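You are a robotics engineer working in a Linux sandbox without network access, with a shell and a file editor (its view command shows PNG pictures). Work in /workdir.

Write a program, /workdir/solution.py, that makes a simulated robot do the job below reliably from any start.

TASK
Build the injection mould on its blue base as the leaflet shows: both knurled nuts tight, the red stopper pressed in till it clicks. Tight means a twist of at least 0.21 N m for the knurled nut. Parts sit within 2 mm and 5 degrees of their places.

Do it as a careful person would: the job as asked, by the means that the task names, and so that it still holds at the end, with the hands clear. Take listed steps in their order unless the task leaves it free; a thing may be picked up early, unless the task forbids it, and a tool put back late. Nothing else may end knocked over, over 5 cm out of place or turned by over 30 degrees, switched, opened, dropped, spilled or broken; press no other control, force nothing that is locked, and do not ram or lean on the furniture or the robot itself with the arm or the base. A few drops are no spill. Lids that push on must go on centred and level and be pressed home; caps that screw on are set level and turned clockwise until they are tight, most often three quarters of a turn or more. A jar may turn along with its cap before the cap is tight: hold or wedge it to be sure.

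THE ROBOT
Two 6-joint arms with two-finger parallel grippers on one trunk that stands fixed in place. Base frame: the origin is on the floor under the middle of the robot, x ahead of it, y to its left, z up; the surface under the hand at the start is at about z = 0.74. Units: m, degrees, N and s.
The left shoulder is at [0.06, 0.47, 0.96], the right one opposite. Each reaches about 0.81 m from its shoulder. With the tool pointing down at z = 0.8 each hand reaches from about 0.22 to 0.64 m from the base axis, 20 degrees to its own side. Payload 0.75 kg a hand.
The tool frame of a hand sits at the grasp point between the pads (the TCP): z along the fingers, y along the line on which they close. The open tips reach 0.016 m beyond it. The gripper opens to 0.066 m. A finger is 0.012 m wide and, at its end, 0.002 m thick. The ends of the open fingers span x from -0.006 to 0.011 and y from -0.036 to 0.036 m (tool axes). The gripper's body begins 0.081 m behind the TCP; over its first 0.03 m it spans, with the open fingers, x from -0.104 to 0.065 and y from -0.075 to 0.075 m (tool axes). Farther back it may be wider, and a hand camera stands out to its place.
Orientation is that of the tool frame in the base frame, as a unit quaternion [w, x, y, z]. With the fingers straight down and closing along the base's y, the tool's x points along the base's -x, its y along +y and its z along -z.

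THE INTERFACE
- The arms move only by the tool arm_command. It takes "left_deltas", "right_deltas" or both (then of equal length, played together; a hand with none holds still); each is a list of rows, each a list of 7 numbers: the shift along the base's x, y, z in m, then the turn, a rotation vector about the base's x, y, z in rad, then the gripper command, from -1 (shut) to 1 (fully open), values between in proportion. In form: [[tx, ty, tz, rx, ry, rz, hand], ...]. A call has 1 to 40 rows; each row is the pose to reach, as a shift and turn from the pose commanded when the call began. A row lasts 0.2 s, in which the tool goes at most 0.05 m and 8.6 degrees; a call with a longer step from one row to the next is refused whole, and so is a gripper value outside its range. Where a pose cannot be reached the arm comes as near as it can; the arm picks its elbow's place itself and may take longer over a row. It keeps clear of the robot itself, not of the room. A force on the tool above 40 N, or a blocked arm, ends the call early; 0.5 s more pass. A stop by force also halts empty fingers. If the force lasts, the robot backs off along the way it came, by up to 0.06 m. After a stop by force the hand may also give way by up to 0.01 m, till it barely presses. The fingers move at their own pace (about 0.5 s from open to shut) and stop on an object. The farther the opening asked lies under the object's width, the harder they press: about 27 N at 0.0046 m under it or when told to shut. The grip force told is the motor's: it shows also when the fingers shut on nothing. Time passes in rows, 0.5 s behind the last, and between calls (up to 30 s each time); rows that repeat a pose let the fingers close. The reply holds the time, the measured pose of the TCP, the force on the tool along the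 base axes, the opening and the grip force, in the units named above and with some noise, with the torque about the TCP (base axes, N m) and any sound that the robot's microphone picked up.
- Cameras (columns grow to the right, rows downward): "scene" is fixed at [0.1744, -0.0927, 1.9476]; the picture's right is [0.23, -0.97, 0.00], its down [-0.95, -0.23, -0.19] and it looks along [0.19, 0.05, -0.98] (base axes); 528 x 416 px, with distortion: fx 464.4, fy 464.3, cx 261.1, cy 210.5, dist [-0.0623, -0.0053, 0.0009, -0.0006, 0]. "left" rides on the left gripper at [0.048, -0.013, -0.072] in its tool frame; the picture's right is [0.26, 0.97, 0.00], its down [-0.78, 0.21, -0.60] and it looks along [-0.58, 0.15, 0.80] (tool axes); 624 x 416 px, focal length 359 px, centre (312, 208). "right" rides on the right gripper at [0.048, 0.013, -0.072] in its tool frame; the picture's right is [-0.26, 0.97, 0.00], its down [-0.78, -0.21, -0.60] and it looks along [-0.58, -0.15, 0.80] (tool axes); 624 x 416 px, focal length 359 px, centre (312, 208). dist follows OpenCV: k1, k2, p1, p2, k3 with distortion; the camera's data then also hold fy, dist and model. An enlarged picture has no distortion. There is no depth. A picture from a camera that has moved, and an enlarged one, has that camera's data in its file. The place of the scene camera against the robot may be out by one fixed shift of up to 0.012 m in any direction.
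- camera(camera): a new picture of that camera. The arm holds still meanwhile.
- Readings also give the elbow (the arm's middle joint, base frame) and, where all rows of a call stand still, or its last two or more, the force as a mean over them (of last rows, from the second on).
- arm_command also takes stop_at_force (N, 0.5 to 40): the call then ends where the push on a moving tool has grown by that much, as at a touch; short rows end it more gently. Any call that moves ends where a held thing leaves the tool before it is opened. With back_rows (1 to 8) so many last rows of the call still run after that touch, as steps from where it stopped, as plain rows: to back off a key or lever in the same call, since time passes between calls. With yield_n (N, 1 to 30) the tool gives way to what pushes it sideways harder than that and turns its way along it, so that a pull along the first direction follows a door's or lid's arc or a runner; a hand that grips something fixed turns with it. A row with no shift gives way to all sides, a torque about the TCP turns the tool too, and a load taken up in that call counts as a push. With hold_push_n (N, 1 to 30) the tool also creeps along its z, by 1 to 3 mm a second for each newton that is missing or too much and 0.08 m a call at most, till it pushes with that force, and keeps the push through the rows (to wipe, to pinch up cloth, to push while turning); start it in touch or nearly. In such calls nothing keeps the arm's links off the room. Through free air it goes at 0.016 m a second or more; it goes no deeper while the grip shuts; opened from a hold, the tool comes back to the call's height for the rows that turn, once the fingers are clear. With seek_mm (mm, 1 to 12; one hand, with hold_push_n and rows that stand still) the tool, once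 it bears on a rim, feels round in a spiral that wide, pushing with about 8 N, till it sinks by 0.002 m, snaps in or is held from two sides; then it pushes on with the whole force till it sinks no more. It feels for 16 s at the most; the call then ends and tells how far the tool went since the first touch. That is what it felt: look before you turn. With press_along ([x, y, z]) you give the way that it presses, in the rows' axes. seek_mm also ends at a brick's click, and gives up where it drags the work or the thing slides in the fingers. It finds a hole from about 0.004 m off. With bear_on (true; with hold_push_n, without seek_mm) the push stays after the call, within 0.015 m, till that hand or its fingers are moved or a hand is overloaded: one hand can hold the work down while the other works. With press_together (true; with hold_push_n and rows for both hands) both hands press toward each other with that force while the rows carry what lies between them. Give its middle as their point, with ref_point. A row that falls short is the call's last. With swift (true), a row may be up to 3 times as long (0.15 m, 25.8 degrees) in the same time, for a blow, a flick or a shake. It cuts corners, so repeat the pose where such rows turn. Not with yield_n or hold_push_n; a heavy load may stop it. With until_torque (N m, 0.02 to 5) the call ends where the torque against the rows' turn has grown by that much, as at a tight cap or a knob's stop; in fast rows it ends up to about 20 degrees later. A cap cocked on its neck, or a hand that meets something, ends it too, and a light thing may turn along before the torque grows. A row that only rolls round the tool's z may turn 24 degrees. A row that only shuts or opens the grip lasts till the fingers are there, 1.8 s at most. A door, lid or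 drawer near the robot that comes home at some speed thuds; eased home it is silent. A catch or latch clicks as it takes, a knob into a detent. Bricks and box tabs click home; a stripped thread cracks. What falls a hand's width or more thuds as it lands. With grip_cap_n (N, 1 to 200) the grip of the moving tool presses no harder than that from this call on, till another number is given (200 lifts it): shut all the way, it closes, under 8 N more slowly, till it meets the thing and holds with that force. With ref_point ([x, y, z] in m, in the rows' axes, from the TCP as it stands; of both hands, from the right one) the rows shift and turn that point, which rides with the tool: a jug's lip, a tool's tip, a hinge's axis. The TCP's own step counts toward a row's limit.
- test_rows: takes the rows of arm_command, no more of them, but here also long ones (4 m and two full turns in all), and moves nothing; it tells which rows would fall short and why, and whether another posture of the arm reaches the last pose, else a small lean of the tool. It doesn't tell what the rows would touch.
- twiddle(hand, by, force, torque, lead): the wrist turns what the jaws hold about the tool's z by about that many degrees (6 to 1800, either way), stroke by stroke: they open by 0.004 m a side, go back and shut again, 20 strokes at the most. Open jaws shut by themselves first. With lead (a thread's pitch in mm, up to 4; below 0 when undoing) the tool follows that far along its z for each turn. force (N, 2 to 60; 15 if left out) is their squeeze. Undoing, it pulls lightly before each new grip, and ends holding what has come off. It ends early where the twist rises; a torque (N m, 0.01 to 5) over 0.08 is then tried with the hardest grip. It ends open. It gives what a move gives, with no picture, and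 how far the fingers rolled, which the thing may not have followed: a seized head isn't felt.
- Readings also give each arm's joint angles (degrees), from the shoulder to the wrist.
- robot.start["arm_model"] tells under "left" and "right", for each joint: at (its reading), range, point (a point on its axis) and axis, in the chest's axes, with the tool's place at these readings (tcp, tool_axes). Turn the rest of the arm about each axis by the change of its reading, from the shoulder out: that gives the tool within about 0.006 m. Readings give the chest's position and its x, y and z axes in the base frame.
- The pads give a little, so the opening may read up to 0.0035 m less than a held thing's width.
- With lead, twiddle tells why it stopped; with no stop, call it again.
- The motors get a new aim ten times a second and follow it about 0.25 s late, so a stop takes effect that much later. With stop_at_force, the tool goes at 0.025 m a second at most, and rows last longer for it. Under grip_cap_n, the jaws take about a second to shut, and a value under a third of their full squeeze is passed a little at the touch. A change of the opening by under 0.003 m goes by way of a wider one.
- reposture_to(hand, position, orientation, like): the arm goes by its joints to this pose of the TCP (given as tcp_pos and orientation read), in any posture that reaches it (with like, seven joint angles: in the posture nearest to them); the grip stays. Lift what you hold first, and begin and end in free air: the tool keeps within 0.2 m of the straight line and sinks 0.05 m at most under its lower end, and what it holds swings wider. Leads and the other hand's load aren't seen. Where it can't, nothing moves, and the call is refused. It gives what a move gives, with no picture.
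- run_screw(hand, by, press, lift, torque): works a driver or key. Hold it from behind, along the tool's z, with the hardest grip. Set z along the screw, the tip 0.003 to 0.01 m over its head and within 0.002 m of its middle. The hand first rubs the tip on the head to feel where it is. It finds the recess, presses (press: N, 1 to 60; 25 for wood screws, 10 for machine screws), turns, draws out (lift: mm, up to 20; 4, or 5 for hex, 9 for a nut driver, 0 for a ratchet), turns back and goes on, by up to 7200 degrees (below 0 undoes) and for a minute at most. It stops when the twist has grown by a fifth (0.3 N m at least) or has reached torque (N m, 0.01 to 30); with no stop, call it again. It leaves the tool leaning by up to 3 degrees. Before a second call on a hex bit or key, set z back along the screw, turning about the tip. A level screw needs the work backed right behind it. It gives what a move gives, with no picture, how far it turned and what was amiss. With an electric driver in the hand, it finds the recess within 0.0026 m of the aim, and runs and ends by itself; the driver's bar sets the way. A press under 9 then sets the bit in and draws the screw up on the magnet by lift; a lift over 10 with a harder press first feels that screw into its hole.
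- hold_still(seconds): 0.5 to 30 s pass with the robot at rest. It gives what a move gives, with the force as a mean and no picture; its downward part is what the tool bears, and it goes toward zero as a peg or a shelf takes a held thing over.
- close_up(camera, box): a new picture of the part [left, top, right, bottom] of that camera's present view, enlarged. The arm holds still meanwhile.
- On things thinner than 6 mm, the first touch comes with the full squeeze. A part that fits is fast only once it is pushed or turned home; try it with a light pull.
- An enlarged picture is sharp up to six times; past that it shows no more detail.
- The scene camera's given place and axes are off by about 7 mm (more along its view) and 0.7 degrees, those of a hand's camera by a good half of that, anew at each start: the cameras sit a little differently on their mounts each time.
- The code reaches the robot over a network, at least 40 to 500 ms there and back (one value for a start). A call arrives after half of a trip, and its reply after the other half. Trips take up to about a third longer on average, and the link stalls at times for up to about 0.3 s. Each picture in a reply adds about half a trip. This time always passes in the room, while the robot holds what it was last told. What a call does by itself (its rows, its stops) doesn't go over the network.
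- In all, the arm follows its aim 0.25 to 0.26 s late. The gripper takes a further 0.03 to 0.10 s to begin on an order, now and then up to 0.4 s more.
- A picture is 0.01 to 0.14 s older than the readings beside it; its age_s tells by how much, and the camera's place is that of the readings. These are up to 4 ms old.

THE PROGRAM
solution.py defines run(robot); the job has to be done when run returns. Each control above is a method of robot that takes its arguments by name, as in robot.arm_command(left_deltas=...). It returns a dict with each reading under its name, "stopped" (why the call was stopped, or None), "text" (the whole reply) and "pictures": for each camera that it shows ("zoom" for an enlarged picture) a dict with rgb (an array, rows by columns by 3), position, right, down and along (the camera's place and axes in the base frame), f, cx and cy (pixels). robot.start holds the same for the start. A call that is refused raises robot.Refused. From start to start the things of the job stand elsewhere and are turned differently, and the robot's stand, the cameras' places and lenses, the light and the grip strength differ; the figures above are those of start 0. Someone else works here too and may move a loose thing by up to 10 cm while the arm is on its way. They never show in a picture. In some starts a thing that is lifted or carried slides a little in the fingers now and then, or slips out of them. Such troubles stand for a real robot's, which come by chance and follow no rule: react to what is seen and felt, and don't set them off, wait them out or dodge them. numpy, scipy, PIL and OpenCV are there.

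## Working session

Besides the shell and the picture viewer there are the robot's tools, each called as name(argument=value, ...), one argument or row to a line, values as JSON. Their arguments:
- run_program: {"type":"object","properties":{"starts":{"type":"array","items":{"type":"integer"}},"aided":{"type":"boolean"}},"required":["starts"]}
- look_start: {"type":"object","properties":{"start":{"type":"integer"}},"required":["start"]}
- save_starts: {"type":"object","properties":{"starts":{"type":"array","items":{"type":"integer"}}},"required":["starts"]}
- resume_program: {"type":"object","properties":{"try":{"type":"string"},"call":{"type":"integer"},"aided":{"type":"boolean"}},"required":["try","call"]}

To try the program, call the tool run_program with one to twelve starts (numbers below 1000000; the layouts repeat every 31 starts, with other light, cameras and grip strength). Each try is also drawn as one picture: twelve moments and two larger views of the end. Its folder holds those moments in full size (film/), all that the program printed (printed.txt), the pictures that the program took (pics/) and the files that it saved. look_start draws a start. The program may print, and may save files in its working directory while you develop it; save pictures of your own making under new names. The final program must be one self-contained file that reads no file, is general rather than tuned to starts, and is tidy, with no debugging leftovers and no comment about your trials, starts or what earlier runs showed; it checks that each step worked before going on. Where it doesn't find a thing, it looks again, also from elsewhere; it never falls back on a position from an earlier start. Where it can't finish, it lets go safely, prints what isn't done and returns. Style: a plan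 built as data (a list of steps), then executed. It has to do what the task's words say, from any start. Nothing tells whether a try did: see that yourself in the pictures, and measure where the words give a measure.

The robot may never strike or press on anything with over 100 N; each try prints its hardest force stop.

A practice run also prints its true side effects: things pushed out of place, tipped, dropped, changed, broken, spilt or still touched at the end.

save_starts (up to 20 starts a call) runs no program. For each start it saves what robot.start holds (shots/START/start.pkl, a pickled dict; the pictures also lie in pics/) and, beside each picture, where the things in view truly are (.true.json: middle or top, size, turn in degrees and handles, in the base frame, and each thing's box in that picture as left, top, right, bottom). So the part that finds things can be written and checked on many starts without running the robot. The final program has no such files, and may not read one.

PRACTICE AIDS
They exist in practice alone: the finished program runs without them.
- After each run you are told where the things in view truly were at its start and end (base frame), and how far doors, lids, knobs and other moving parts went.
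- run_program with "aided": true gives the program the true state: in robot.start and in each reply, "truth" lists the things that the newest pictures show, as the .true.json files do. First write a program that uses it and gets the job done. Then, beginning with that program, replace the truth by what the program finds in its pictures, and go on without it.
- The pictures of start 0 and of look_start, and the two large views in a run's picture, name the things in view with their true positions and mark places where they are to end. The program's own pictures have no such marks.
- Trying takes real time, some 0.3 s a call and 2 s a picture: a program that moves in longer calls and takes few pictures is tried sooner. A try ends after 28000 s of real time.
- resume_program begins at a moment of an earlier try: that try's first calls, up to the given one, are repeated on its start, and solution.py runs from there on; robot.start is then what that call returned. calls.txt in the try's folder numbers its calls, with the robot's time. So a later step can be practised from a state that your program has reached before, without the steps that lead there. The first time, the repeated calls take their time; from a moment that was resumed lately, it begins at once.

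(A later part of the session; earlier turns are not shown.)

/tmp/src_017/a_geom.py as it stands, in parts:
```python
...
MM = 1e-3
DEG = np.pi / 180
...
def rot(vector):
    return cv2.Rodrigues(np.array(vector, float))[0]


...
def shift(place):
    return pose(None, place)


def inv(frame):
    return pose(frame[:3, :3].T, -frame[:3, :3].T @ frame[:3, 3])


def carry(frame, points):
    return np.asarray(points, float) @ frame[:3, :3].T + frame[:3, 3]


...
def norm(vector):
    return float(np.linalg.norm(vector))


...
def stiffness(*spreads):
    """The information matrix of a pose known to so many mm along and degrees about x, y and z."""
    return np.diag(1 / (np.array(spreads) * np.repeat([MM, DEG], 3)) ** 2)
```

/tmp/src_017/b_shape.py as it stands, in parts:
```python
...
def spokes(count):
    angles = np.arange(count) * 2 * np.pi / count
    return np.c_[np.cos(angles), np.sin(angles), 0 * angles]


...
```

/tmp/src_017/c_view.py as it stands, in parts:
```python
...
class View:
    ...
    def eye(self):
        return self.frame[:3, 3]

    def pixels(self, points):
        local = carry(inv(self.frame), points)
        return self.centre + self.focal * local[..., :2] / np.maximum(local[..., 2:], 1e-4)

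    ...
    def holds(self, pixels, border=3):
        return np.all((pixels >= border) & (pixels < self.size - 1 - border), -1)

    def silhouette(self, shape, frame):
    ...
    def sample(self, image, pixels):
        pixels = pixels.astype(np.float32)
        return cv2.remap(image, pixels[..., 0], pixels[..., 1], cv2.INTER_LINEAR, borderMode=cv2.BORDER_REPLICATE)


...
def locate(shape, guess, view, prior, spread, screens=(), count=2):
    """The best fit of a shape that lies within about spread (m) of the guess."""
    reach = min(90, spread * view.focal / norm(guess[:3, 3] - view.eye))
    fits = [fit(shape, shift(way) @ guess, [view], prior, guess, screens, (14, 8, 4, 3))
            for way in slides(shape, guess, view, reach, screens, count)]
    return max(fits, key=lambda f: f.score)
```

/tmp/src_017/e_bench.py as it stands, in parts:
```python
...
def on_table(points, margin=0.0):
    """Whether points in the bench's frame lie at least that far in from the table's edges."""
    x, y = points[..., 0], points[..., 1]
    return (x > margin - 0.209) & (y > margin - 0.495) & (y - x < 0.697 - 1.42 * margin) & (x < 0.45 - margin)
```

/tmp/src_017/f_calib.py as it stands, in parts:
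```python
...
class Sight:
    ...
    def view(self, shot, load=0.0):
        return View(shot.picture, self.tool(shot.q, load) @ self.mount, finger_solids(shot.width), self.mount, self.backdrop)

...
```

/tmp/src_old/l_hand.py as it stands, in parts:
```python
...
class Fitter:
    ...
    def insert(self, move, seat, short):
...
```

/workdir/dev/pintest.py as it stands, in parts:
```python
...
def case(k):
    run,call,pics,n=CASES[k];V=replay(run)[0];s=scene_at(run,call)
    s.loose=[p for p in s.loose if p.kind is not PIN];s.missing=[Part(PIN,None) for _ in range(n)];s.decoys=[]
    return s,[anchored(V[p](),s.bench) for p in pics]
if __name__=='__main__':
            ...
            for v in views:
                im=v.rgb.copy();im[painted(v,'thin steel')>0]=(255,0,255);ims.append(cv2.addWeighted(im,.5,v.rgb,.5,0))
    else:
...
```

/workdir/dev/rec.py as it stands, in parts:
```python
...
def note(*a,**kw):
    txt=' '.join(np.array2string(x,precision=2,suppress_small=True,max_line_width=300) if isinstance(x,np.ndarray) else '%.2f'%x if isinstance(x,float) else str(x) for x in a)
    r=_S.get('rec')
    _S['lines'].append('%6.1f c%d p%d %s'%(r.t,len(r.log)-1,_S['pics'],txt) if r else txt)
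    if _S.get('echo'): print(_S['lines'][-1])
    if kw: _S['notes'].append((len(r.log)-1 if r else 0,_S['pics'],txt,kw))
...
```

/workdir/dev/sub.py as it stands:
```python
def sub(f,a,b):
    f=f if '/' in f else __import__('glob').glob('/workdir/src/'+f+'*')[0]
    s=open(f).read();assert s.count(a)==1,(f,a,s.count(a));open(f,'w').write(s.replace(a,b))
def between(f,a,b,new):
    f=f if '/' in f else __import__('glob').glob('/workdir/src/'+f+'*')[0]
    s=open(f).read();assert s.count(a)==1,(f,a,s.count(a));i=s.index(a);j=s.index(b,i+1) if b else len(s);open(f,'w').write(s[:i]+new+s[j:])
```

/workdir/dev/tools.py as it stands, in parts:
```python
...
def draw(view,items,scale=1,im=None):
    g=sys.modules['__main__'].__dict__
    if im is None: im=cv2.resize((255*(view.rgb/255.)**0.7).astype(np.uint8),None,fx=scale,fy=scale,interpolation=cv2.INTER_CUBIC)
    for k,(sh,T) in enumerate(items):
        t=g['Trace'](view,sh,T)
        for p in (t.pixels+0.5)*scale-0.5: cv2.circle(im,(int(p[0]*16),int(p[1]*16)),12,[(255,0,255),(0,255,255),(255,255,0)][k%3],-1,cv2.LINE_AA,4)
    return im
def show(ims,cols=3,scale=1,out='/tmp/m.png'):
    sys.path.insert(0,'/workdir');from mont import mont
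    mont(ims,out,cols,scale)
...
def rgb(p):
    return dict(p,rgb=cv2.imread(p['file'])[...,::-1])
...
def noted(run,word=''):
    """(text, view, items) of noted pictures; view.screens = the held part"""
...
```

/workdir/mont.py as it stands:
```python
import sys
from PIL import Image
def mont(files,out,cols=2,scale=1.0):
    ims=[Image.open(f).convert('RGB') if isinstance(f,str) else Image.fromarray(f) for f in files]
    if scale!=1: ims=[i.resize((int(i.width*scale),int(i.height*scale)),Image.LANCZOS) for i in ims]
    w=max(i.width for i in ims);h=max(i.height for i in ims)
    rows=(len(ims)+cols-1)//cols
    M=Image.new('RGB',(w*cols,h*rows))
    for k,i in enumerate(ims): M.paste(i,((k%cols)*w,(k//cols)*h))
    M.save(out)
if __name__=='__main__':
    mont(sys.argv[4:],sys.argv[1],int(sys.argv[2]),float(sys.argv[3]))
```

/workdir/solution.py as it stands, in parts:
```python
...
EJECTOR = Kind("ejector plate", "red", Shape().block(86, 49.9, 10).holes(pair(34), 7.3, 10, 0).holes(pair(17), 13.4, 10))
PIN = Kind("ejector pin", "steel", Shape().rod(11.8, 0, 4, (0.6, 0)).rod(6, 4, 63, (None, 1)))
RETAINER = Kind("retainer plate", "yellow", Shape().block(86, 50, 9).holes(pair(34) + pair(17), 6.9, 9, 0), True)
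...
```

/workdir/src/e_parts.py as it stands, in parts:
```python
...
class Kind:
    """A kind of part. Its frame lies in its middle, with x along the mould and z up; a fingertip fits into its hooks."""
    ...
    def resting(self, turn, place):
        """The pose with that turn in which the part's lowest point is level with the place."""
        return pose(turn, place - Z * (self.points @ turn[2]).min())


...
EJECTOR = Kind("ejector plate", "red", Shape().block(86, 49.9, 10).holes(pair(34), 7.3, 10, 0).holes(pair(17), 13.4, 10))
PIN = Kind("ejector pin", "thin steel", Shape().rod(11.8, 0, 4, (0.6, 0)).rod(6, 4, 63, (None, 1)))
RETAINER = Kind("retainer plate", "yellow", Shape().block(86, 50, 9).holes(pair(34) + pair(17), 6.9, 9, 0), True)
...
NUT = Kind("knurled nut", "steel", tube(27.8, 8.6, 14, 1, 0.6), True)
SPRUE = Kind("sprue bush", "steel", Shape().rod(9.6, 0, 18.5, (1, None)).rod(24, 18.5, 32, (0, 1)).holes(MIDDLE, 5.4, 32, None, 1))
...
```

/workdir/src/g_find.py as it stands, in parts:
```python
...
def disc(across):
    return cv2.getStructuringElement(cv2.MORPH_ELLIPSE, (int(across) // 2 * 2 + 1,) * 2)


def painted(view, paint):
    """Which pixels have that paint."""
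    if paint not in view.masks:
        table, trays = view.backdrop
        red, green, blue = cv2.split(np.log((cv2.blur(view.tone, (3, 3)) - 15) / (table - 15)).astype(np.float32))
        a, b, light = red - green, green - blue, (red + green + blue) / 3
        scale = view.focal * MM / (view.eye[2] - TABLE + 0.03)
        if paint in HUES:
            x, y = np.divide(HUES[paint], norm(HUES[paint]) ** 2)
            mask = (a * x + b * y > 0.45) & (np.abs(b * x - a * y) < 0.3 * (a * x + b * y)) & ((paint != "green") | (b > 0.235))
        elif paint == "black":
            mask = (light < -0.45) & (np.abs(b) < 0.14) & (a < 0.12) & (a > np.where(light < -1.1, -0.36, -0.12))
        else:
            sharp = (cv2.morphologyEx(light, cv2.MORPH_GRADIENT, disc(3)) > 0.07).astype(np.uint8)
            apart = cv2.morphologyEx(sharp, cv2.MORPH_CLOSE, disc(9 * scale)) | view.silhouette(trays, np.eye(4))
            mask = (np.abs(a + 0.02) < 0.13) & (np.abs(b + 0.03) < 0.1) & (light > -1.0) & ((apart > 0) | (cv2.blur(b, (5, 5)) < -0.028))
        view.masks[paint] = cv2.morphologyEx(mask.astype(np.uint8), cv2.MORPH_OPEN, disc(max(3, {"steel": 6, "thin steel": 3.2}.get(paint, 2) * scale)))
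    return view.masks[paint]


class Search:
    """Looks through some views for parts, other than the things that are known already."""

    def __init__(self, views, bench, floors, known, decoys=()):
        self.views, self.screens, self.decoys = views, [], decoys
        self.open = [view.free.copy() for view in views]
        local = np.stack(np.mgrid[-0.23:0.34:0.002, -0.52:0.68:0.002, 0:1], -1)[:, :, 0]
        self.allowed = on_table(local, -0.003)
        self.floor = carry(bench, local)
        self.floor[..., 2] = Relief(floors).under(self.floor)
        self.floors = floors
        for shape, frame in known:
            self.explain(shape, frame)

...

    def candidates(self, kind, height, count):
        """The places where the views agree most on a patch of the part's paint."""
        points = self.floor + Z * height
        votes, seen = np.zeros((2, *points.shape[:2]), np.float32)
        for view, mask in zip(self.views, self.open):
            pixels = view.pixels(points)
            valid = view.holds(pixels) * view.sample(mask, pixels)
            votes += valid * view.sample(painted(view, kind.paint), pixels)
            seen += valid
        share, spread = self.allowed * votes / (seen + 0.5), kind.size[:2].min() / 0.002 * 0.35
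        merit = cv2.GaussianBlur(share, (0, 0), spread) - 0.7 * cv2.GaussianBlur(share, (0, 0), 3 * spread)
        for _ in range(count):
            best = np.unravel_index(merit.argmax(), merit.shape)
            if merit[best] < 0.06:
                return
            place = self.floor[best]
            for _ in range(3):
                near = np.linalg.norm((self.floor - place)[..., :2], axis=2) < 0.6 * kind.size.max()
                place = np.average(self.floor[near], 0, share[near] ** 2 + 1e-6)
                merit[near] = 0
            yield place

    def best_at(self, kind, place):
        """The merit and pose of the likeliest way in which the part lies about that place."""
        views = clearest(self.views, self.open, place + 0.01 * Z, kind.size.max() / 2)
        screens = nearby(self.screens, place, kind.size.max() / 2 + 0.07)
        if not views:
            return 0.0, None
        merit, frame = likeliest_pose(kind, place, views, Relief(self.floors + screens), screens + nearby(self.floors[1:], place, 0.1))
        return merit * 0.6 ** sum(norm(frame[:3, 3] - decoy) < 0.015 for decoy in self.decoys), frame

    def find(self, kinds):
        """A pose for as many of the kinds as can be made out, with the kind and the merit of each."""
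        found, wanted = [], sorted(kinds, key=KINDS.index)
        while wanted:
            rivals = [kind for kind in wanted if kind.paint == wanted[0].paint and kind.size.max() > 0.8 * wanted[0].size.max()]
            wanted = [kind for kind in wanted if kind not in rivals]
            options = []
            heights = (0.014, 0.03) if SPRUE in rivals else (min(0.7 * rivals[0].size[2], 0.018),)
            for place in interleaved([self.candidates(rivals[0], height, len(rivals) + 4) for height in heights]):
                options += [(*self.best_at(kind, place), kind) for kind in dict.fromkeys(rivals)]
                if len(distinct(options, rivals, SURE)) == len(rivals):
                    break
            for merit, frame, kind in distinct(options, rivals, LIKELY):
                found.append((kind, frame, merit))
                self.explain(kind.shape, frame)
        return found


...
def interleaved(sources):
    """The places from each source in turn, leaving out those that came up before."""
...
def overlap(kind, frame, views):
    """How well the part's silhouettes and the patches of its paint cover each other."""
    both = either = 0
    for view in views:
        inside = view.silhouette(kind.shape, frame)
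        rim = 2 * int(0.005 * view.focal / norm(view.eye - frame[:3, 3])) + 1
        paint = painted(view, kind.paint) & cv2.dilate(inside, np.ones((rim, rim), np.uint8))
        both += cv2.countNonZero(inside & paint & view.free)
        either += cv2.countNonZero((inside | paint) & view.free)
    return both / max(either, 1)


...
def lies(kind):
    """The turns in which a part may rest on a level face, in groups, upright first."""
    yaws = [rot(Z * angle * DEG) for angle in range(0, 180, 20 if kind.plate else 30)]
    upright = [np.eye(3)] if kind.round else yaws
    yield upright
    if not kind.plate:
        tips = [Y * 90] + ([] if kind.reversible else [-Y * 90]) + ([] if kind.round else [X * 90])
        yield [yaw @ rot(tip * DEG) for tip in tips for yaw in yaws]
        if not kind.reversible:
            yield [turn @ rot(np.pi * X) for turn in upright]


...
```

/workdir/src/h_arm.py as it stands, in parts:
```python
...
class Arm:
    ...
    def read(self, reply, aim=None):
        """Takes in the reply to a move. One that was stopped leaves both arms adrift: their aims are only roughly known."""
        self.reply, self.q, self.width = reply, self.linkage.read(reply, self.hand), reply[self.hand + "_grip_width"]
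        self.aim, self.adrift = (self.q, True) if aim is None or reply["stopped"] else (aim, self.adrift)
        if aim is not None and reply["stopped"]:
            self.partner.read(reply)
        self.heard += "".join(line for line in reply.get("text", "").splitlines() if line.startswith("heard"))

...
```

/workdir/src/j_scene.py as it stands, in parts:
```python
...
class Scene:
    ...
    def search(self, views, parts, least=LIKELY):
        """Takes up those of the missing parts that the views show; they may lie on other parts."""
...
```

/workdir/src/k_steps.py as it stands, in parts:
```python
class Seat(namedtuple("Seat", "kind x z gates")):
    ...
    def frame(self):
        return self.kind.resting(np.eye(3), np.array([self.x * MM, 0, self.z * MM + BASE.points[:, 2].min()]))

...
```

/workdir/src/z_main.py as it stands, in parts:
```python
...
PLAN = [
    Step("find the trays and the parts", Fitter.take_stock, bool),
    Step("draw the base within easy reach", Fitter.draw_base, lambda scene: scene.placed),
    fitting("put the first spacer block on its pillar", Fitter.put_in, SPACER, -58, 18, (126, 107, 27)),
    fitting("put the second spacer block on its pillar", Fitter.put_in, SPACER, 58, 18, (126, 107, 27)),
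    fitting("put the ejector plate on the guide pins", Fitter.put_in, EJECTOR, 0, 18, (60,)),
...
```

View /tmp/m.png

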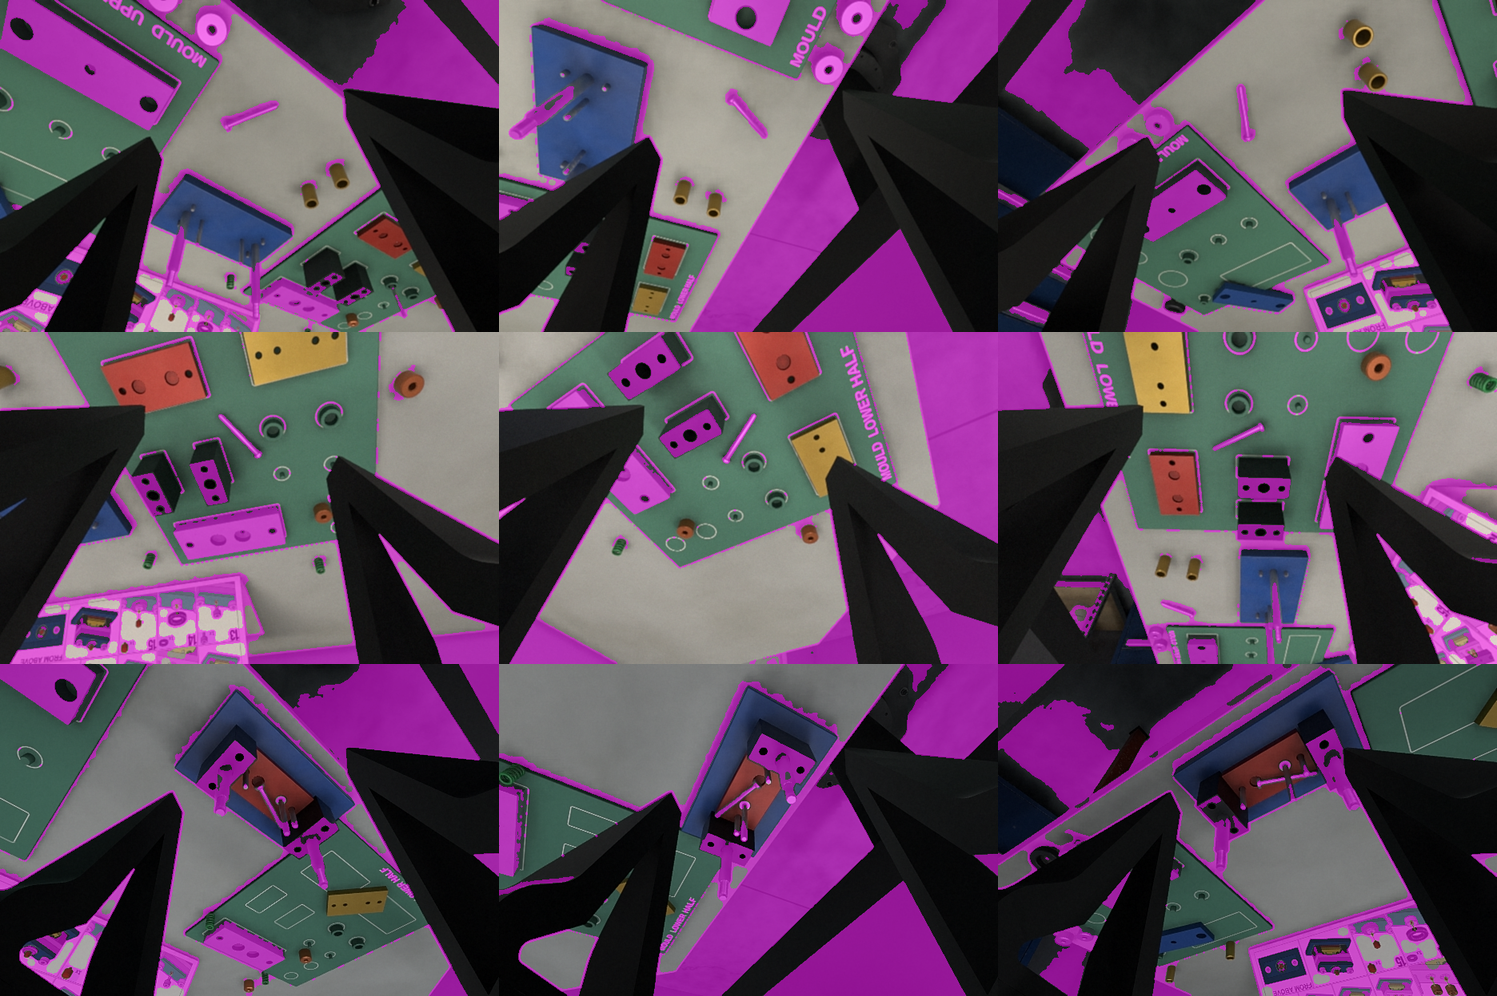

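```bash
cd /workdir && export OMP_NUM_THREADS=1 && python3 - <<'E'
import sys;sys.path.insert(0,'dev')
from sub import *
sub('g_','''        share, spread = self.allowed * votes / (seen + 0.5), kind.size[:2].min() / 0.002 * 0.35
        merit = cv2.GaussianBlur(share, (0, 0), spread) - 0.7 * cv2.GaussianBlur(share, (0, 0), 3 * spread)
''','''        share, spread = self.allowed * votes / (seen + 0.5), kind.size[:2].min() / 0.002 * 0.35
        if kind is PIN and height < 0.01:
            merit = streaks(share)
        else:
            merit = cv2.GaussianBlur(share, (0, 0), spread) - 0.7 * cv2.GaussianBlur(share, (0, 0), 3 * spread)
''')
sub('g_','''                near = np.linalg.norm((self.floor - place)[..., :2], axis=2) < 0.6 * kind.size.max()
                place = np.average(self.floor[near], 0, share[near] ** 2 + 1e-6)
''','''                near = np.linalg.norm((self.floor - place)[..., :2], axis=2) < (0.02 if kind is PIN else 0.6 * kind.size.max())
                place = place if kind is PIN else np.average(self.floor[near], 0, share[near] ** 2 + 1e-6)
''')
sub('g_','''            heights = (0.014, 0.03) if SPRUE in rivals else (min(0.7 * rivals[0].size[2], 0.018),)
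''','''            heights = (0.0045, 0.03) if PIN in rivals else (0.014, 0.03) if SPRUE in rivals else (min(0.7 * rivals[0].size[2], 0.018),)
''')
sub('g_','''class Search:''','''def streaks(share):
    """How well a lying pin, in any direction, stands out at each place of a 2 mm grid."""
    grid, merits = np.stack(np.mgrid[-40:41:2, -40:41:2, 0:1], -1)[:, :, 0], []
    for way in spokes(36)[:18]:
        along, across = np.abs(grid @ way), grid @ np.cross(Z, way)
        kernels = [(along < 30) * np.exp(-((across - aside) / 2.5) ** 2) for aside in (0, -9, 9)] + [(along > 34) * np.exp(-(across / 2.5) ** 2)]
        middle, left, right, ends = (cv2.filter2D(share, -1, kernel / kernel.sum()) for kernel in kernels)
        merits.append(middle - np.maximum(left, right) - 0.5 * ends)
    return np.max(merits, 0)


class Search:''')
sub('g_','''    yaws = [rot(Z * angle * DEG) for angle in range(0, 180, 20 if kind.plate else 30)]
''','''    yaws = [rot(Z * angle * DEG) for angle in range(0, 180, 15 if kind is PIN else 20 if kind.plate else 30)]
    side = 92.8 if kind is PIN else 90
''')
sub('g_','tips = [Y * 90] + ([] if kind.reversible else [-Y * 90]) + ([] if kind.round else [X * 90])','tips = [Y * side] + ([] if kind.reversible else [-Y * side]) + ([] if kind.round else [X * side])')
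E
python3 dev/pintest.py 0 1 2 3 4 5 6 7
```

```text
case 0
found ejector pin [355.47 -96.21 744.82] tilt 92 0.48
 6.4 s
case 1
found ejector pin [357.21 -96.31 743.23] tilt 90 0.49
 6.5 s
case 2
found ejector pin [464.67 250.95 753.26] tilt 93 0.62
 1.9 s
case 3
found ejector pin [463.66 250.23 754.25] tilt 93 0.59
 2.4 s
case 4
found ejector pin [464.42 250.68 752.92] tilt 83 0.46
found ejector pin [356.65 -97.18 743.7 ] tilt 92 0.42
 10.9 s
case 5
found ejector pin [ 426.47 -208.71  752.55] tilt 92 0.69
 3.3 s
case 6
found ejector pin [ 426.47 -208.58  752.55] tilt 92 0.69
 4.1 s
case 7
found ejector pin [427.08 634.08 744.8 ] tilt 92 0.32
 6.3 s
```

View /tmp/m.png

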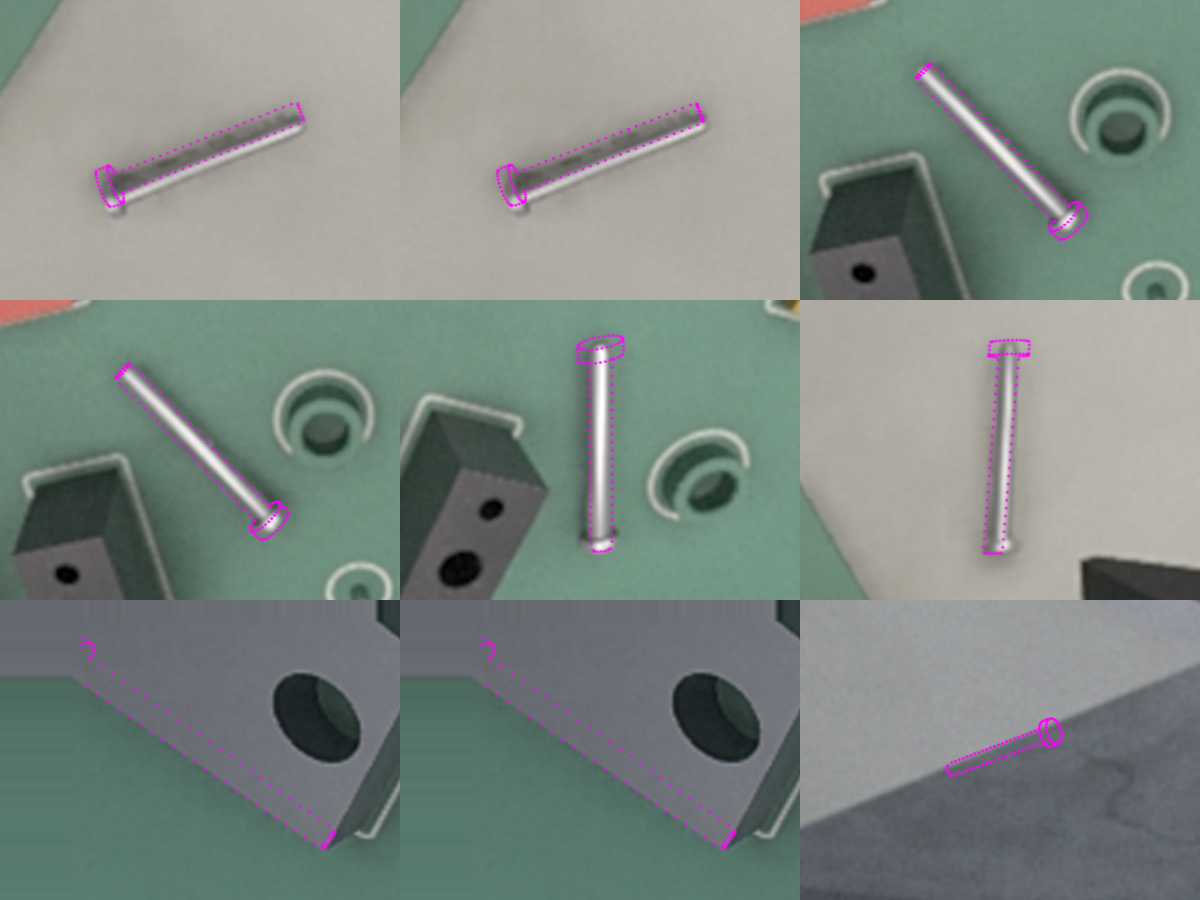

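```bash
cd /workdir && export OMP_NUM_THREADS=1 && python3 - <<'E'
import sys;sys.path.insert(0,'dev')
from sub import *
sub('e_parts','PIN = Kind("ejector pin", "thin steel"','PIN = Kind("ejector pin", "steel"')
sub('g_','''def painted(view, paint):
    """Which pixels have that paint."""
    if paint not in view.masks:
''','''def painted(view, kind):
    """Which pixels have the paint of that kind of part, in patches that are not too thin for it."""
    paint, thinnest = key = kind.paint, 3.2 if kind is PIN else 6 if kind.paint == "steel" else 2
    if key not in view.masks:
''')
sub('g_','''        view.masks[paint] = cv2.morphologyEx(mask.astype(np.uint8), cv2.MORPH_OPEN, disc(max(3, {"steel": 6, "thin steel": 3.2}.get(paint, 2) * scale)))
    return view.masks[paint]''','''        view.masks[key] = cv2.morphologyEx(mask.astype(np.uint8), cv2.MORPH_OPEN, disc(max(3, thinnest * scale)))
    return view.masks[key]''')
sub('g_','view.sample(painted(view, kind.paint), pixels)','view.sample(painted(view, kind), pixels)')
sub('g_','paint = painted(view, kind.paint) &','paint = painted(view, kind) &')
sub('dev/pintest.py',"painted(v,'thin steel')","painted(v,PIN)")
E
python3 dev/pintest.py 5 6 7
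cat > /tmp/t.py <<'E'
exec(open('dev/pintest.py').read().split("if __name__")[0])
ims=[]
for t,v,items in noted('016_start3','confirm ejector pin'):
    if v.no not in (31,37): continue
    for k,g in enumerate((items[0][1],PIN.resting(rot(Z*np.pi)@items[0][1][:3,:3],items[0][1][:3,3]-.0045*Z))):
      for d in (0,.004,-.004):
        f=locate(PIN.shape,shift((d,d,0))@g,v,stiffness(5,5,1,4,4,5),.008);print(v.no,k,round(f.score,2),round(overlap(PIN,f.frame,[v]),2),f.frame[:3,3])
      ims.append(cv2.getRectSubPix(draw(v,[(PIN.shape,f.frame)],2),(400,400),tuple(v.pixels(f.frame[:3,3])*2)))
show(ims,4,1,'/tmp/m2.png')
E
cp /tmp/m.png /tmp/m1.png; python3 /tmp/t.py; python3 mont.py /tmp/m.png 1 1 /tmp/m1.png /tmp/m2.png
```

```text
case 5
 3.3 s
case 6
found ejector pin [ 273.09 -320.8   745.26] tilt 83 0.48
 2.9 s
case 7
found ejector pin [427.08 634.08 744.8 ] tilt 92 0.32
 6.0 s
31 0 0.37 0.62 [ 0.355 -0.095  0.745]
31 0 0.35 0.4 [ 0.357 -0.092  0.745]
31 0 0.38 0.63 [ 0.353 -0.094  0.746]
31 1 0.27 0.55 [ 0.354 -0.094  0.746]
31 1 0.32 0.41 [ 0.358 -0.092  0.746]
31 1 0.25 0.39 [ 0.35  -0.094  0.746]
37 0 0.6 0.77 [0.466 0.25  0.752]
37 0 0.6 0.78 [0.466 0.25  0.751]
37 0 0.49 0.67 [0.462 0.247 0.752]
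37 1 0.42 0.63 [0.466 0.25  0.752]
37 1 0.38 0.69 [0.469 0.252 0.752]
37 1 0.34 0.55 [0.457 0.244 0.752]
```

View /tmp/m.png

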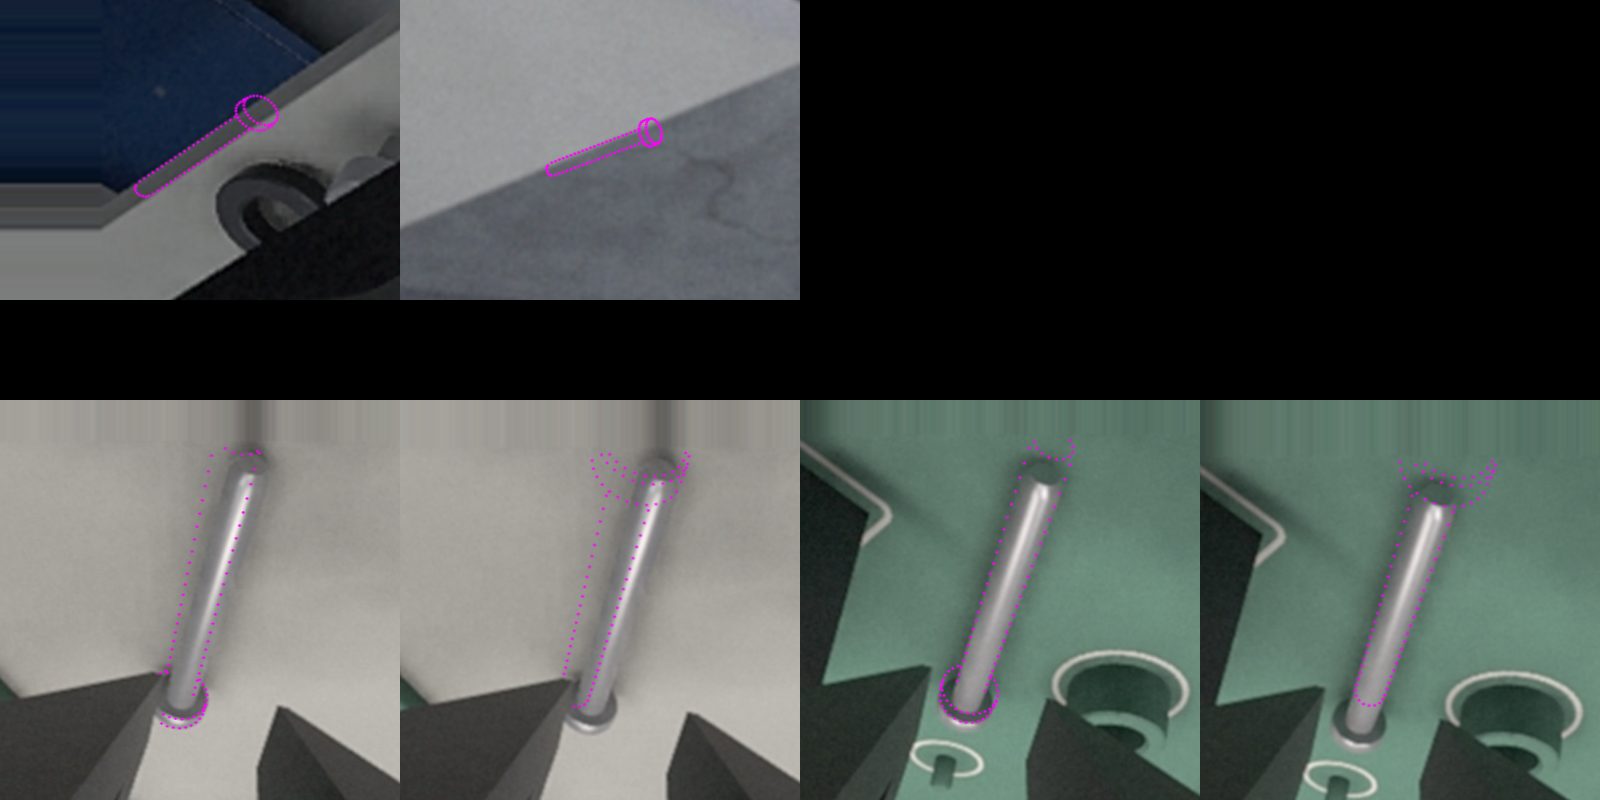

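```bash
cd /workdir && export OMP_NUM_THREADS=1 && python3 - <<'E'
import sys;sys.path.insert(0,'dev')
from sub import *
sub('g_','''            mask = (np.abs(a + 0.02) < 0.13) & (np.abs(b + 0.03) < 0.1) & (light > -1.0) & ((apart > 0) | (cv2.blur(b, (5, 5)) < -0.028))
''','''            mask = (np.abs(a + 0.02) < 0.13) & (np.abs(b + 0.03) < 0.1) & (light > -1.0) & ((apart > 0) | on_trays | (cv2.blur(b, (5, 5)) < -0.028))
            if kind is PIN:  # on a coloured part it mirrors the colour, and only its gleam tells
                mask |= ~on_trays & (cv2.morphologyEx(np.minimum(np.minimum(red, green), blue), cv2.MORPH_TOPHAT, disc(10 * scale)) > 0.2)
''')
sub('g_','''            apart = cv2.morphologyEx(sharp, cv2.MORPH_CLOSE, disc(9 * scale)) | view.silhouette(trays, np.eye(4))
''','''            apart, on_trays = cv2.morphologyEx(sharp, cv2.MORPH_CLOSE, disc(9 * scale)), view.silhouette(trays, np.eye(4)) > 0
''')
sub('g_','self.views, self.screens, self.decoys = views, [], decoys','self.views, self.bench, self.screens, self.decoys = views, bench, [], decoys')
sub('g_','''        return merit * 0.6 ** sum(norm(frame[:3, 3] - decoy) < 0.015 for decoy in self.decoys), frame
''','''        doubts = sum(norm(frame[:3, 3] - decoy) < 0.015 for decoy in self.decoys) + (not on_table(carry(inv(self.bench), frame[:3, 3]), 0.002))
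        return merit * 0.6 ** doubts, frame
''')
sub('g_','''            place = self.floor[best]
''','''            place = self.floor[best]
            note("   candidate", kind.name, height, float(merit[best]), place / MM)
''')
E
python3 dev/pintest.py 0 1 2 3 4 5 6 7
```

```text
case 0
   candidate ejector pin 0.0 0.68 [357.87 -96.5  740.  ]
   candidate ejector pin 0.03 0.47 [ 369.96 -114.44  740.  ]
   candidate ejector pin 0.0 0.56 [467.81 -83.96 740.  ]
   candidate ejector pin 0.03 0.45 [ 345.89 -100.56  740.  ]
   candidate ejector pin 0.0 0.53 [467.62 -43.97 740.  ]
   candidate ejector pin 0.03 0.45 [287.63 361.16 740.  ]
   candidate ejector pin 0.0 0.52 [ 499.97 -115.81  740.  ]
   candidate ejector pin 0.03 0.43 [499.69 350.2  748.  ]
   candidate ejector pin 0.0 0.5 [744.37 211.39 740.  ]
   candidate ejector pin 0.03 0.42 [338.15 255.4  748.  ]
found ejector pin [355.47 -96.21 744.82] tilt 92 0.48
 4.8 s
case 1
   candidate ejector pin 0.0 0.74 [355.86 -94.51 740.  ]
   candidate ejector pin 0.03 0.45 [ 624.55 -235.2   748.  ]
   candidate ejector pin 0.0 0.6 [467.8  -81.96 740.  ]
   candidate ejector pin 0.03 0.45 [287.63 361.16 740.  ]
   candidate ejector pin 0.0 0.53 [467.62 -43.97 740.  ]
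   candidate ejector pin 0.03 0.44 [ 674.69 -262.95  740.  ]
   candidate ejector pin 0.0 0.51 [ 744.87 -298.61  740.  ]
   candidate ejector pin 0.03 0.43 [499.69 350.2  748.  ]
   candidate ejector pin 0.0 0.5 [744.37 211.39 740.  ]
   candidate ejector pin 0.03 0.42 [338.15 255.4  748.  ]
found ejector pin [357.21 -96.31 743.23] tilt 90 0.49
 4.8 s
case 2
   candidate ejector pin 0.0 0.73 [466.17 252.03 748.  ]
   candidate ejector pin 0.03 0.44 [286.21 243.15 740.  ]
   candidate ejector pin 0.0 0.57 [541.05  72.4  740.  ]
   candidate ejector pin 0.03 0.44 [285.28 433.15 740.  ]
   candidate ejector pin 0.0 0.46 [282.08 269.13 740.  ]
   candidate ejector pin 0.03 0.43 [667.45  -8.99 740.  ]
   candidate ejector pin 0.0 0.46 [281.28 433.13 740.  ]
   candidate ejector pin 0.03 0.43 [502.19 656.21 740.  ]
   candidate ejector pin 0.0 0.44 [ 699.91 -102.83  740.  ]
   candidate ejector pin 0.03 0.42 [666.93  97.01 740.  ]
found ejector pin [464.67 250.95 753.26] tilt 93 0.62
 1.5 s
case 3
   candidate ejector pin 0.0 0.78 [464.18 250.02 748.  ]
   candidate ejector pin 0.03 0.48 [285.85 317.15 740.  ]
   candidate ejector pin 0.0 0.53 [ 485.93 -107.88  757.21]
   candidate ejector pin 0.03 0.47 [285.75 337.15 740.  ]
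   candidate ejector pin 0.0 0.47 [284.95  91.14 740.  ]
   candidate ejector pin 0.03 0.46 [557.72 -65.52 757.21]
   candidate ejector pin 0.0 0.46 [281.28 433.13 740.  ]
   candidate ejector pin 0.03 0.45 [501.72 -65.8  757.21]
   candidate ejector pin 0.0 0.46 [ 288.81 -288.84  740.  ]
   candidate ejector pin 0.03 0.45 [ 344.09 -140.57  740.  ]
found ejector pin [463.66 250.23 754.25] tilt 93 0.59
 1.9 s
case 4
   candidate ejector pin 0.0 0.81 [464.18 250.02 748.  ]
   candidate ejector pin 0.03 0.55 [ 405.23 -374.27  748.  ]
   candidate ejector pin 0.0 0.65 [357.87 -96.5  740.  ]
   candidate ejector pin 0.03 0.51 [673.53 -24.96 740.  ]
   candidate ejector pin 0.0 0.6 [299.04 481.22 740.  ]
   candidate ejector pin 0.03 0.49 [673.3   21.04 740.  ]
   candidate ejector pin 0.0 0.59 [450.3  633.96 740.  ]
   candidate ejector pin 0.03 0.48 [ 678.4  -202.94  740.  ]
   candidate ejector pin 0.0 0.59 [467.22  36.03 740.  ]
   candidate ejector pin 0.03 0.48 [676.66 151.06 740.  ]
   candidate ejector pin 0.0 0.53 [281.27 435.13 740.  ]
   candidate ejector pin 0.03 0.48 [673.4    1.04 740.  ]
found ejector pin [464.42 250.68 752.92] tilt 83 0.46
found ejector pin [356.65 -97.18 743.7 ] tilt 92 0.42
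 8.9 s
case 5
   candidate ejector pin 0.0 0.54 [434.25 638.66 740.  ]
   candidate ejector pin 0.03 0.41 [409.29 570.27 740.  ]
   candidate ejector pin 0.0 0.53 [548.31 108.33 740.  ]
   candidate ejector pin 0.03 0.41 [268.94 460.13 740.  ]
   candidate ejector pin 0.0 0.47 [269.09 450.13 740.  ]
   candidate ejector pin 0.03 0.4 [418.68 610.42 740.  ]
   candidate ejector pin 0.0 0.44 [271.4  166.14 740.  ]
   candidate ejector pin 0.03 0.4 [273.27 438.19 740.  ]
   candidate ejector pin 0.0 0.43 [270.8  206.13 740.  ]
   candidate ejector pin 0.03 0.4 [318.68 -49.17 801.77]
 3.3 s
case 6
   candidate ejector pin 0.0 0.54 [434.25 638.66 740.  ]
   candidate ejector pin 0.03 0.43 [ 708.7 -443.3  740. ]
   candidate ejector pin 0.0 0.53 [548.31 108.33 740.  ]
   candidate ejector pin 0.03 0.41 [409.29 570.27 740.  ]
   candidate ejector pin 0.0 0.47 [269.09 450.13 740.  ]
   candidate ejector pin 0.03 0.41 [268.94 460.13 740.  ]
   candidate ejector pin 0.0 0.46 [ 278.87 -325.81  740.  ]
   candidate ejector pin 0.03 0.4 [418.68 610.42 740.  ]
   candidate ejector pin 0.0 0.44 [271.4  166.14 740.  ]
   candidate ejector pin 0.03 0.4 [273.27 438.19 740.  ]
 2.8 s
case 7
   candidate ejector pin 0.0 0.58 [434.25 638.66 740.  ]
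   candidate ejector pin 0.03 0.46 [273.09 450.19 740.  ]
   candidate ejector pin 0.0 0.56 [288.54 486.43 740.  ]
   candidate ejector pin 0.03 0.43 [420.56 618.45 740.  ]
   candidate ejector pin 0.0 0.55 [ 279.02 -335.81  740.  ]
   candidate ejector pin 0.03 0.42 [436.34 632.69 740.  ]
   candidate ejector pin 0.0 0.51 [267.28 438.1  740.  ]
   candidate ejector pin 0.03 0.41 [ 286.75 -317.69  740.  ]
   candidate ejector pin 0.0 0.49 [310.18 510.76 740.  ]
   candidate ejector pin 0.03 0.4 [318.58 -43.17 799.16]
 6.0 s
```

```bash
cd /workdir && export OMP_NUM_THREADS=1 && cat > /tmp/t.py <<'E'
exec(open('dev/pintest.py').read().split("if __name__")[0])
ims=[];_s=streaks
def streaks(share):
    m=_s(share)
    for a in (share,m): ims.append(cv2.cvtColor(cv2.resize((np.clip(a[0:110,180:330],0,1)*255).astype(np.uint8),None,fx=4,fy=4,interpolation=0),cv2.COLOR_GRAY2RGB))
    return m
note=lambda *a,**k:0
s,views=case(6);s.fitted.append([x.act.keywords['seat'] for x in PLAN if hasattr(x.act,'keywords') and x.act.keywords['seat'].kind is PIN][1]);s.search(views,list(s.missing))
ims.append(ims[0]*0)
for v in views:
    im=v.rgb.copy();im[painted(v,PIN)>0]=(255,0,255);ims.append(cv2.getRectSubPix(draw(v,[(PIN.shape,s.base@s.fitted[-1].frame)],2,cv2.resize(cv2.addWeighted(im,.3,v.rgb,.9,0),None,fx=2,fy=2)),(600,440),tuple(2*v.pixels(s.base[:3,3]-.03*Z))))
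show(ims,3,.8)
E
python3 /tmp/t.py
```

```text
(no output)
```

View /tmp/m.png

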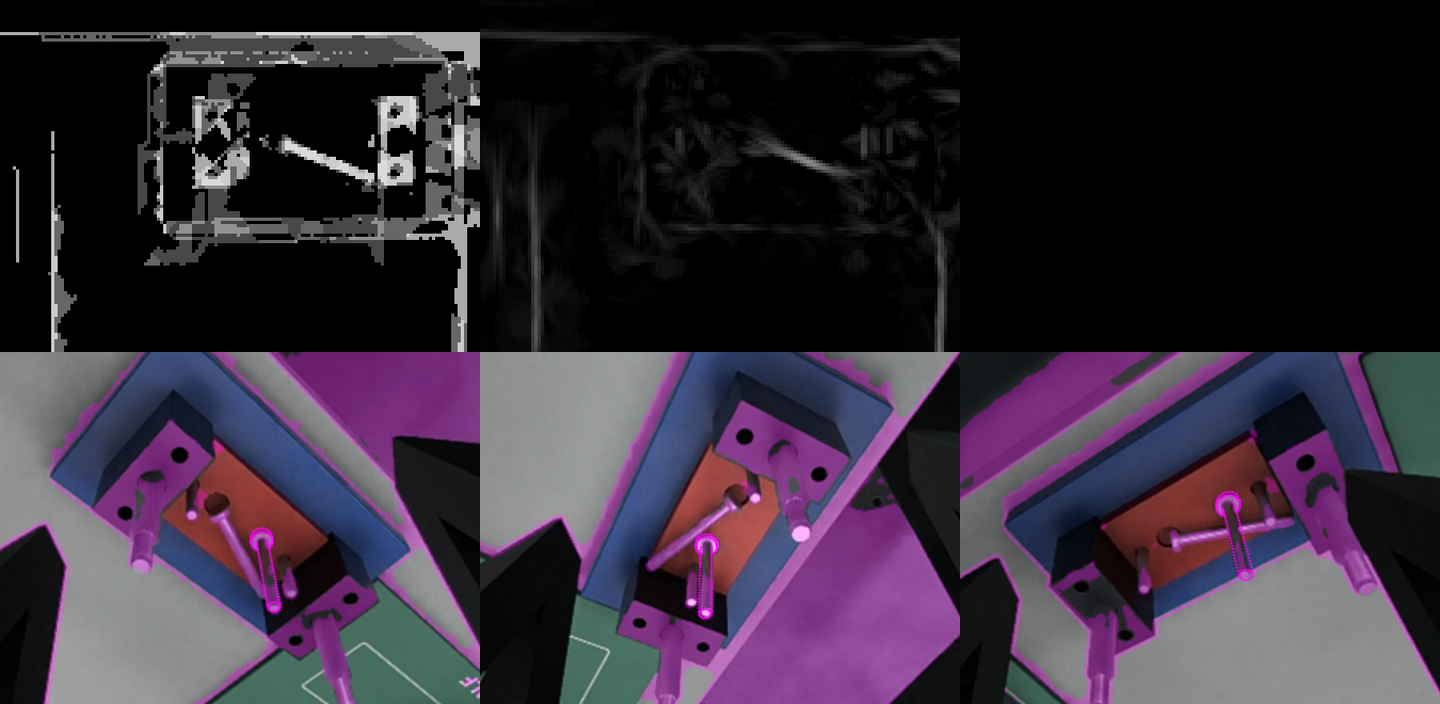

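```bash
cd /workdir && export OMP_NUM_THREADS=1 && python3 - <<'E'
import sys;sys.path.insert(0,'dev')
from sub import *
between('g_','    def candidates(','    def best_at','''    def share(self, kind, height):
        """For each place on the floor, the share of the views that show the part's paint at that height over it."""
        points = self.floor + Z * height
        votes, seen = np.zeros((2, *points.shape[:2]), np.float32)
        for view, mask in zip(self.views, self.open):
            pixels = view.pixels(points)
            valid = view.holds(pixels) * view.sample(mask, pixels)
            votes += valid * view.sample(painted(view, kind), pixels)
            seen += valid
        return votes / (seen + 0.5)

    def peaks(self, merit, radius, count, weights=None):
        """The places of most merit, each moved to the middle of the weights within the radius."""
        merit = merit * self.allowed
        for _ in range(count):
            best = np.unravel_index(merit.argmax(), merit.shape)
            if merit[best] < 0.06:
                return
            place = self.floor[best]
            note("   candidate", float(merit[best]), place / MM)
            for _ in range(3):
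                near = np.linalg.norm((self.floor - place)[..., :2], axis=2) < radius
                place = place if weights is None else np.average(self.floor[near], 0, weights[near] + 1e-6)
                merit[near] = 0
            yield place

    def candidates(self, kind, count):
        """The places where the views agree most on a patch of the part's paint."""
        if kind is PIN:
            low, high = self.share(kind, 0.0045), self.share(kind, kind.size[2])
            return interleaved([self.peaks(streaks(low), 0.02, count), self.peaks(np.minimum(blobs(low, 0.012), 2 * blobs(high, 0.006)), 0.02, count)])
        heights = (0.014, 0.03) if kind in (NUT, SPRUE) else (min(0.7 * kind.size[2], 0.018),)
        shares = [self.allowed * self.share(kind, height) for height in heights]
        return interleaved([self.peaks(blobs(share, kind.size[:2].min()), 0.6 * kind.size.max(), count, share ** 2) for share in shares])

''')
sub('g_','def streaks(share):','''def blobs(share, across):
    """How well a patch of that width stands out at each place of a 2 mm grid."""
    return cv2.GaussianBlur(share, (0, 0), 175 * across) - 0.7 * cv2.GaussianBlur(share, (0, 0), 525 * across)


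def streaks(share):''')
between('g_','            heights = (0.0045','                options +=','''            for place in self.candidates(rivals[0], len(rivals) + 4):
''')
sub('dev/pintest.py',"    return s,[anch","""    if run=='017_start1': s.fitted=[k for k in s.fitted if k.kind is not PIN]+[[x.act.keywords['seat'] for x in PLAN if hasattr(x.act,'keywords') and x.act.keywords['seat'].kind is PIN][call<300]]
    return s,[anch""")
E
grep -n "rivals = " src/g_find.py
python3 dev/pintest.py 1 3 4 5 6 7 | awk '/case/{n=0} {if(!/candidate/||n++<4)print}'; grep -h "confirm ejector pin" runs/01*/notes.txt | cut -c1-100
```

```text
145:            rivals = [kind for kind in wanted if kind.paint == wanted[0].paint and kind.size.max() > 0.8 * wanted[0].size.max()]
case 1
   candidate 0.74 [355.86 -94.51 740.  ]
   candidate 0.4 [580.91 100.59 740.  ]
   candidate 0.6 [467.8  -81.96 740.  ]
   candidate 0.35 [353.84 -90.52 740.  ]
found ejector pin [357.21 -96.31 743.23] tilt 90 0.49
 5.9 s
case 3
   candidate 0.78 [464.18 250.02 748.  ]
   candidate 0.4 [280.88 105.12 740.  ]
   candidate 0.53 [ 485.93 -107.88  757.21]
   candidate 0.39 [ 632.1  -143.16  740.  ]
found ejector pin [463.66 250.23 754.25] tilt 93 0.59
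 1.9 s
case 4
   candidate 0.81 [464.18 250.02 748.  ]
   candidate 0.5 [ 336.72 -270.61  748.  ]
   candidate 0.65 [357.87 -96.5  740.  ]
   candidate 0.47 [704.52 181.2  740.  ]
found ejector pin [709.48 160.31 745.08] tilt 91 0.51
found ejector pin [464.42 250.68 752.92] tilt 83 0.46
 11.7 s
case 5
   candidate 0.54 [351.58  23.34 768.9 ]
   candidate 0.36 [368.64 -46.41 801.77]
   candidate 0.53 [548.31 108.33 740.  ]
   candidate 0.35 [396.39 -29.99 740.  ]
found ejector pin [352.02  23.62 773.16] tilt 86 0.46
 7.8 s
case 6
   candidate 0.55 [351.58  23.34 768.9 ]
   candidate 0.38 [ 664.01 -397.97  740.  ]
   candidate 0.53 [548.31 108.33 740.  ]
   candidate 0.35 [324.79  74.93 801.46]
found ejector pin [351.79  23.67 773.35] tilt 90 0.49
 6.7 s
case 7
   candidate 0.48 [351.52  27.33 766.44]
   candidate 0.44 [451.91 660.93 740.  ]
   candidate 0.44 [ 356.68 -444.64  740.  ]
   candidate 0.4 [318.85  70.84 799.26]
found ejector pin [351.1   22.31 775.31] tilt 90 0.44
 10.2 s
 273.8 c123 p37   confirm ejector pin 0.27 [ 0.34 -0.62  0.03  0.06  0.05  0.  ]
 282.1 c127 p37   confirm ejector pin 0.25 [ 1.6   0.02  0.15 -0.07  0.13 -0.  ]
 318.5 c153 p43   confirm ejector pin 0.33 [ 0.01 -0.78 -0.06 -0.16  0.07  0.  ]
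 346.6 c168 p47   confirm ejector pin 0.30 [ 0.34 -0.75  0.04 -0.05 -0.   -0.  ]
 351.3 c170 p48   confirm ejector pin 0.33 [ 1.25  0.71 -0.31 -0.21  0.14  0.49]
 360.7 c175 p49   confirm ejector pin 0.22 [-0.27 -0.44 -0.01 -0.37  0.42 -0.11]
 266.0 c139 p40   confirm ejector pin 0.32 [ 0.83 -1.11  0.05 -0.16  0.11  0.  ]
 294.0 c153 p44   confirm ejector pin 0.34 [-0.17 -0.54  0.02  0.01 -0.   -0.  ]
 288.8 c129 p37   confirm ejector pin 0.39 [ 1.7  -0.16  0.11 -0.08  0.1   0.  ]
 320.1 c143 p41   confirm ejector pin 0.40 [ 0.75  0.23  0.   -0.03 -0.03  0.  ]
 150.1 c75 p29   confirm ejector pin 0.41 [ 3.28  0.1  -0.06  0.06  0.03  0.  ]
 170.9 c86 p31   confirm ejector pin 0.37 [-4.76  0.08 -0.32 -0.6  -1.07  1.78]
 205.1 c96 p35   confirm ejector pin 0.43 [ 3.31  0.03 -0.14  0.04 -0.02 -0.  ]
 225.1 c106 p37   confirm ejector pin 0.53 [-0.37 -1.17 -1.34  1.61 -2.82 -0.19]
 365.6 c164 p46   confirm ejector pin 0.42 [ 1.03 -0.83  0.07 -0.18  0.12  0.  ]
 400.9 c184 p53   confirm ejector pin 0.33 [ 0.02 -0.71 -0.02 -0.05  0.01 -0.  ]
 541.1 c255 p72   confirm ejector pin 0.64 [ 1.85  0.32 -0.09 -0.14 -0.16  0.  ]
 602.8 c284 p81   confirm ejector pin 0.46 [ 0.68 -0.81 -0.08  0.02 -0.01 -0.  ]
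 715.7 c336 p96   confirm ejector pin 0.04 [-7.66  0.89  0.07 -0.   -0.    0.26]
 837.1 c391 p121   confirm ejector pin 0.01 [-0.23 -0.77  0.06  0.    0.    0.94]
1233.8 c597 p218   confirm ejector pin 0.08 [ 5.36 -3.82 -0.01 -0.3  -1.04  0.33]
 341.2 c172 p49   confirm ejector pin 0.47 [ 0.53 -0.97  0.01 -0.08  0.06 -0.  ]
 382.5 c193 p55   confirm ejector pin 0.46 [-0.23 -0.52 -0.04 -0.09  0.01  0.  ]
 341.3 c148 p43   confirm ejector pin 0.47 [ 1.69 -0.15  0.18 -0.11  0.15 -0.  ]
 383.0 c167 p49   confirm ejector pin 0.48 [ 0.56  0.1  -0.04 -0.02 -0.01  0.  ]
```

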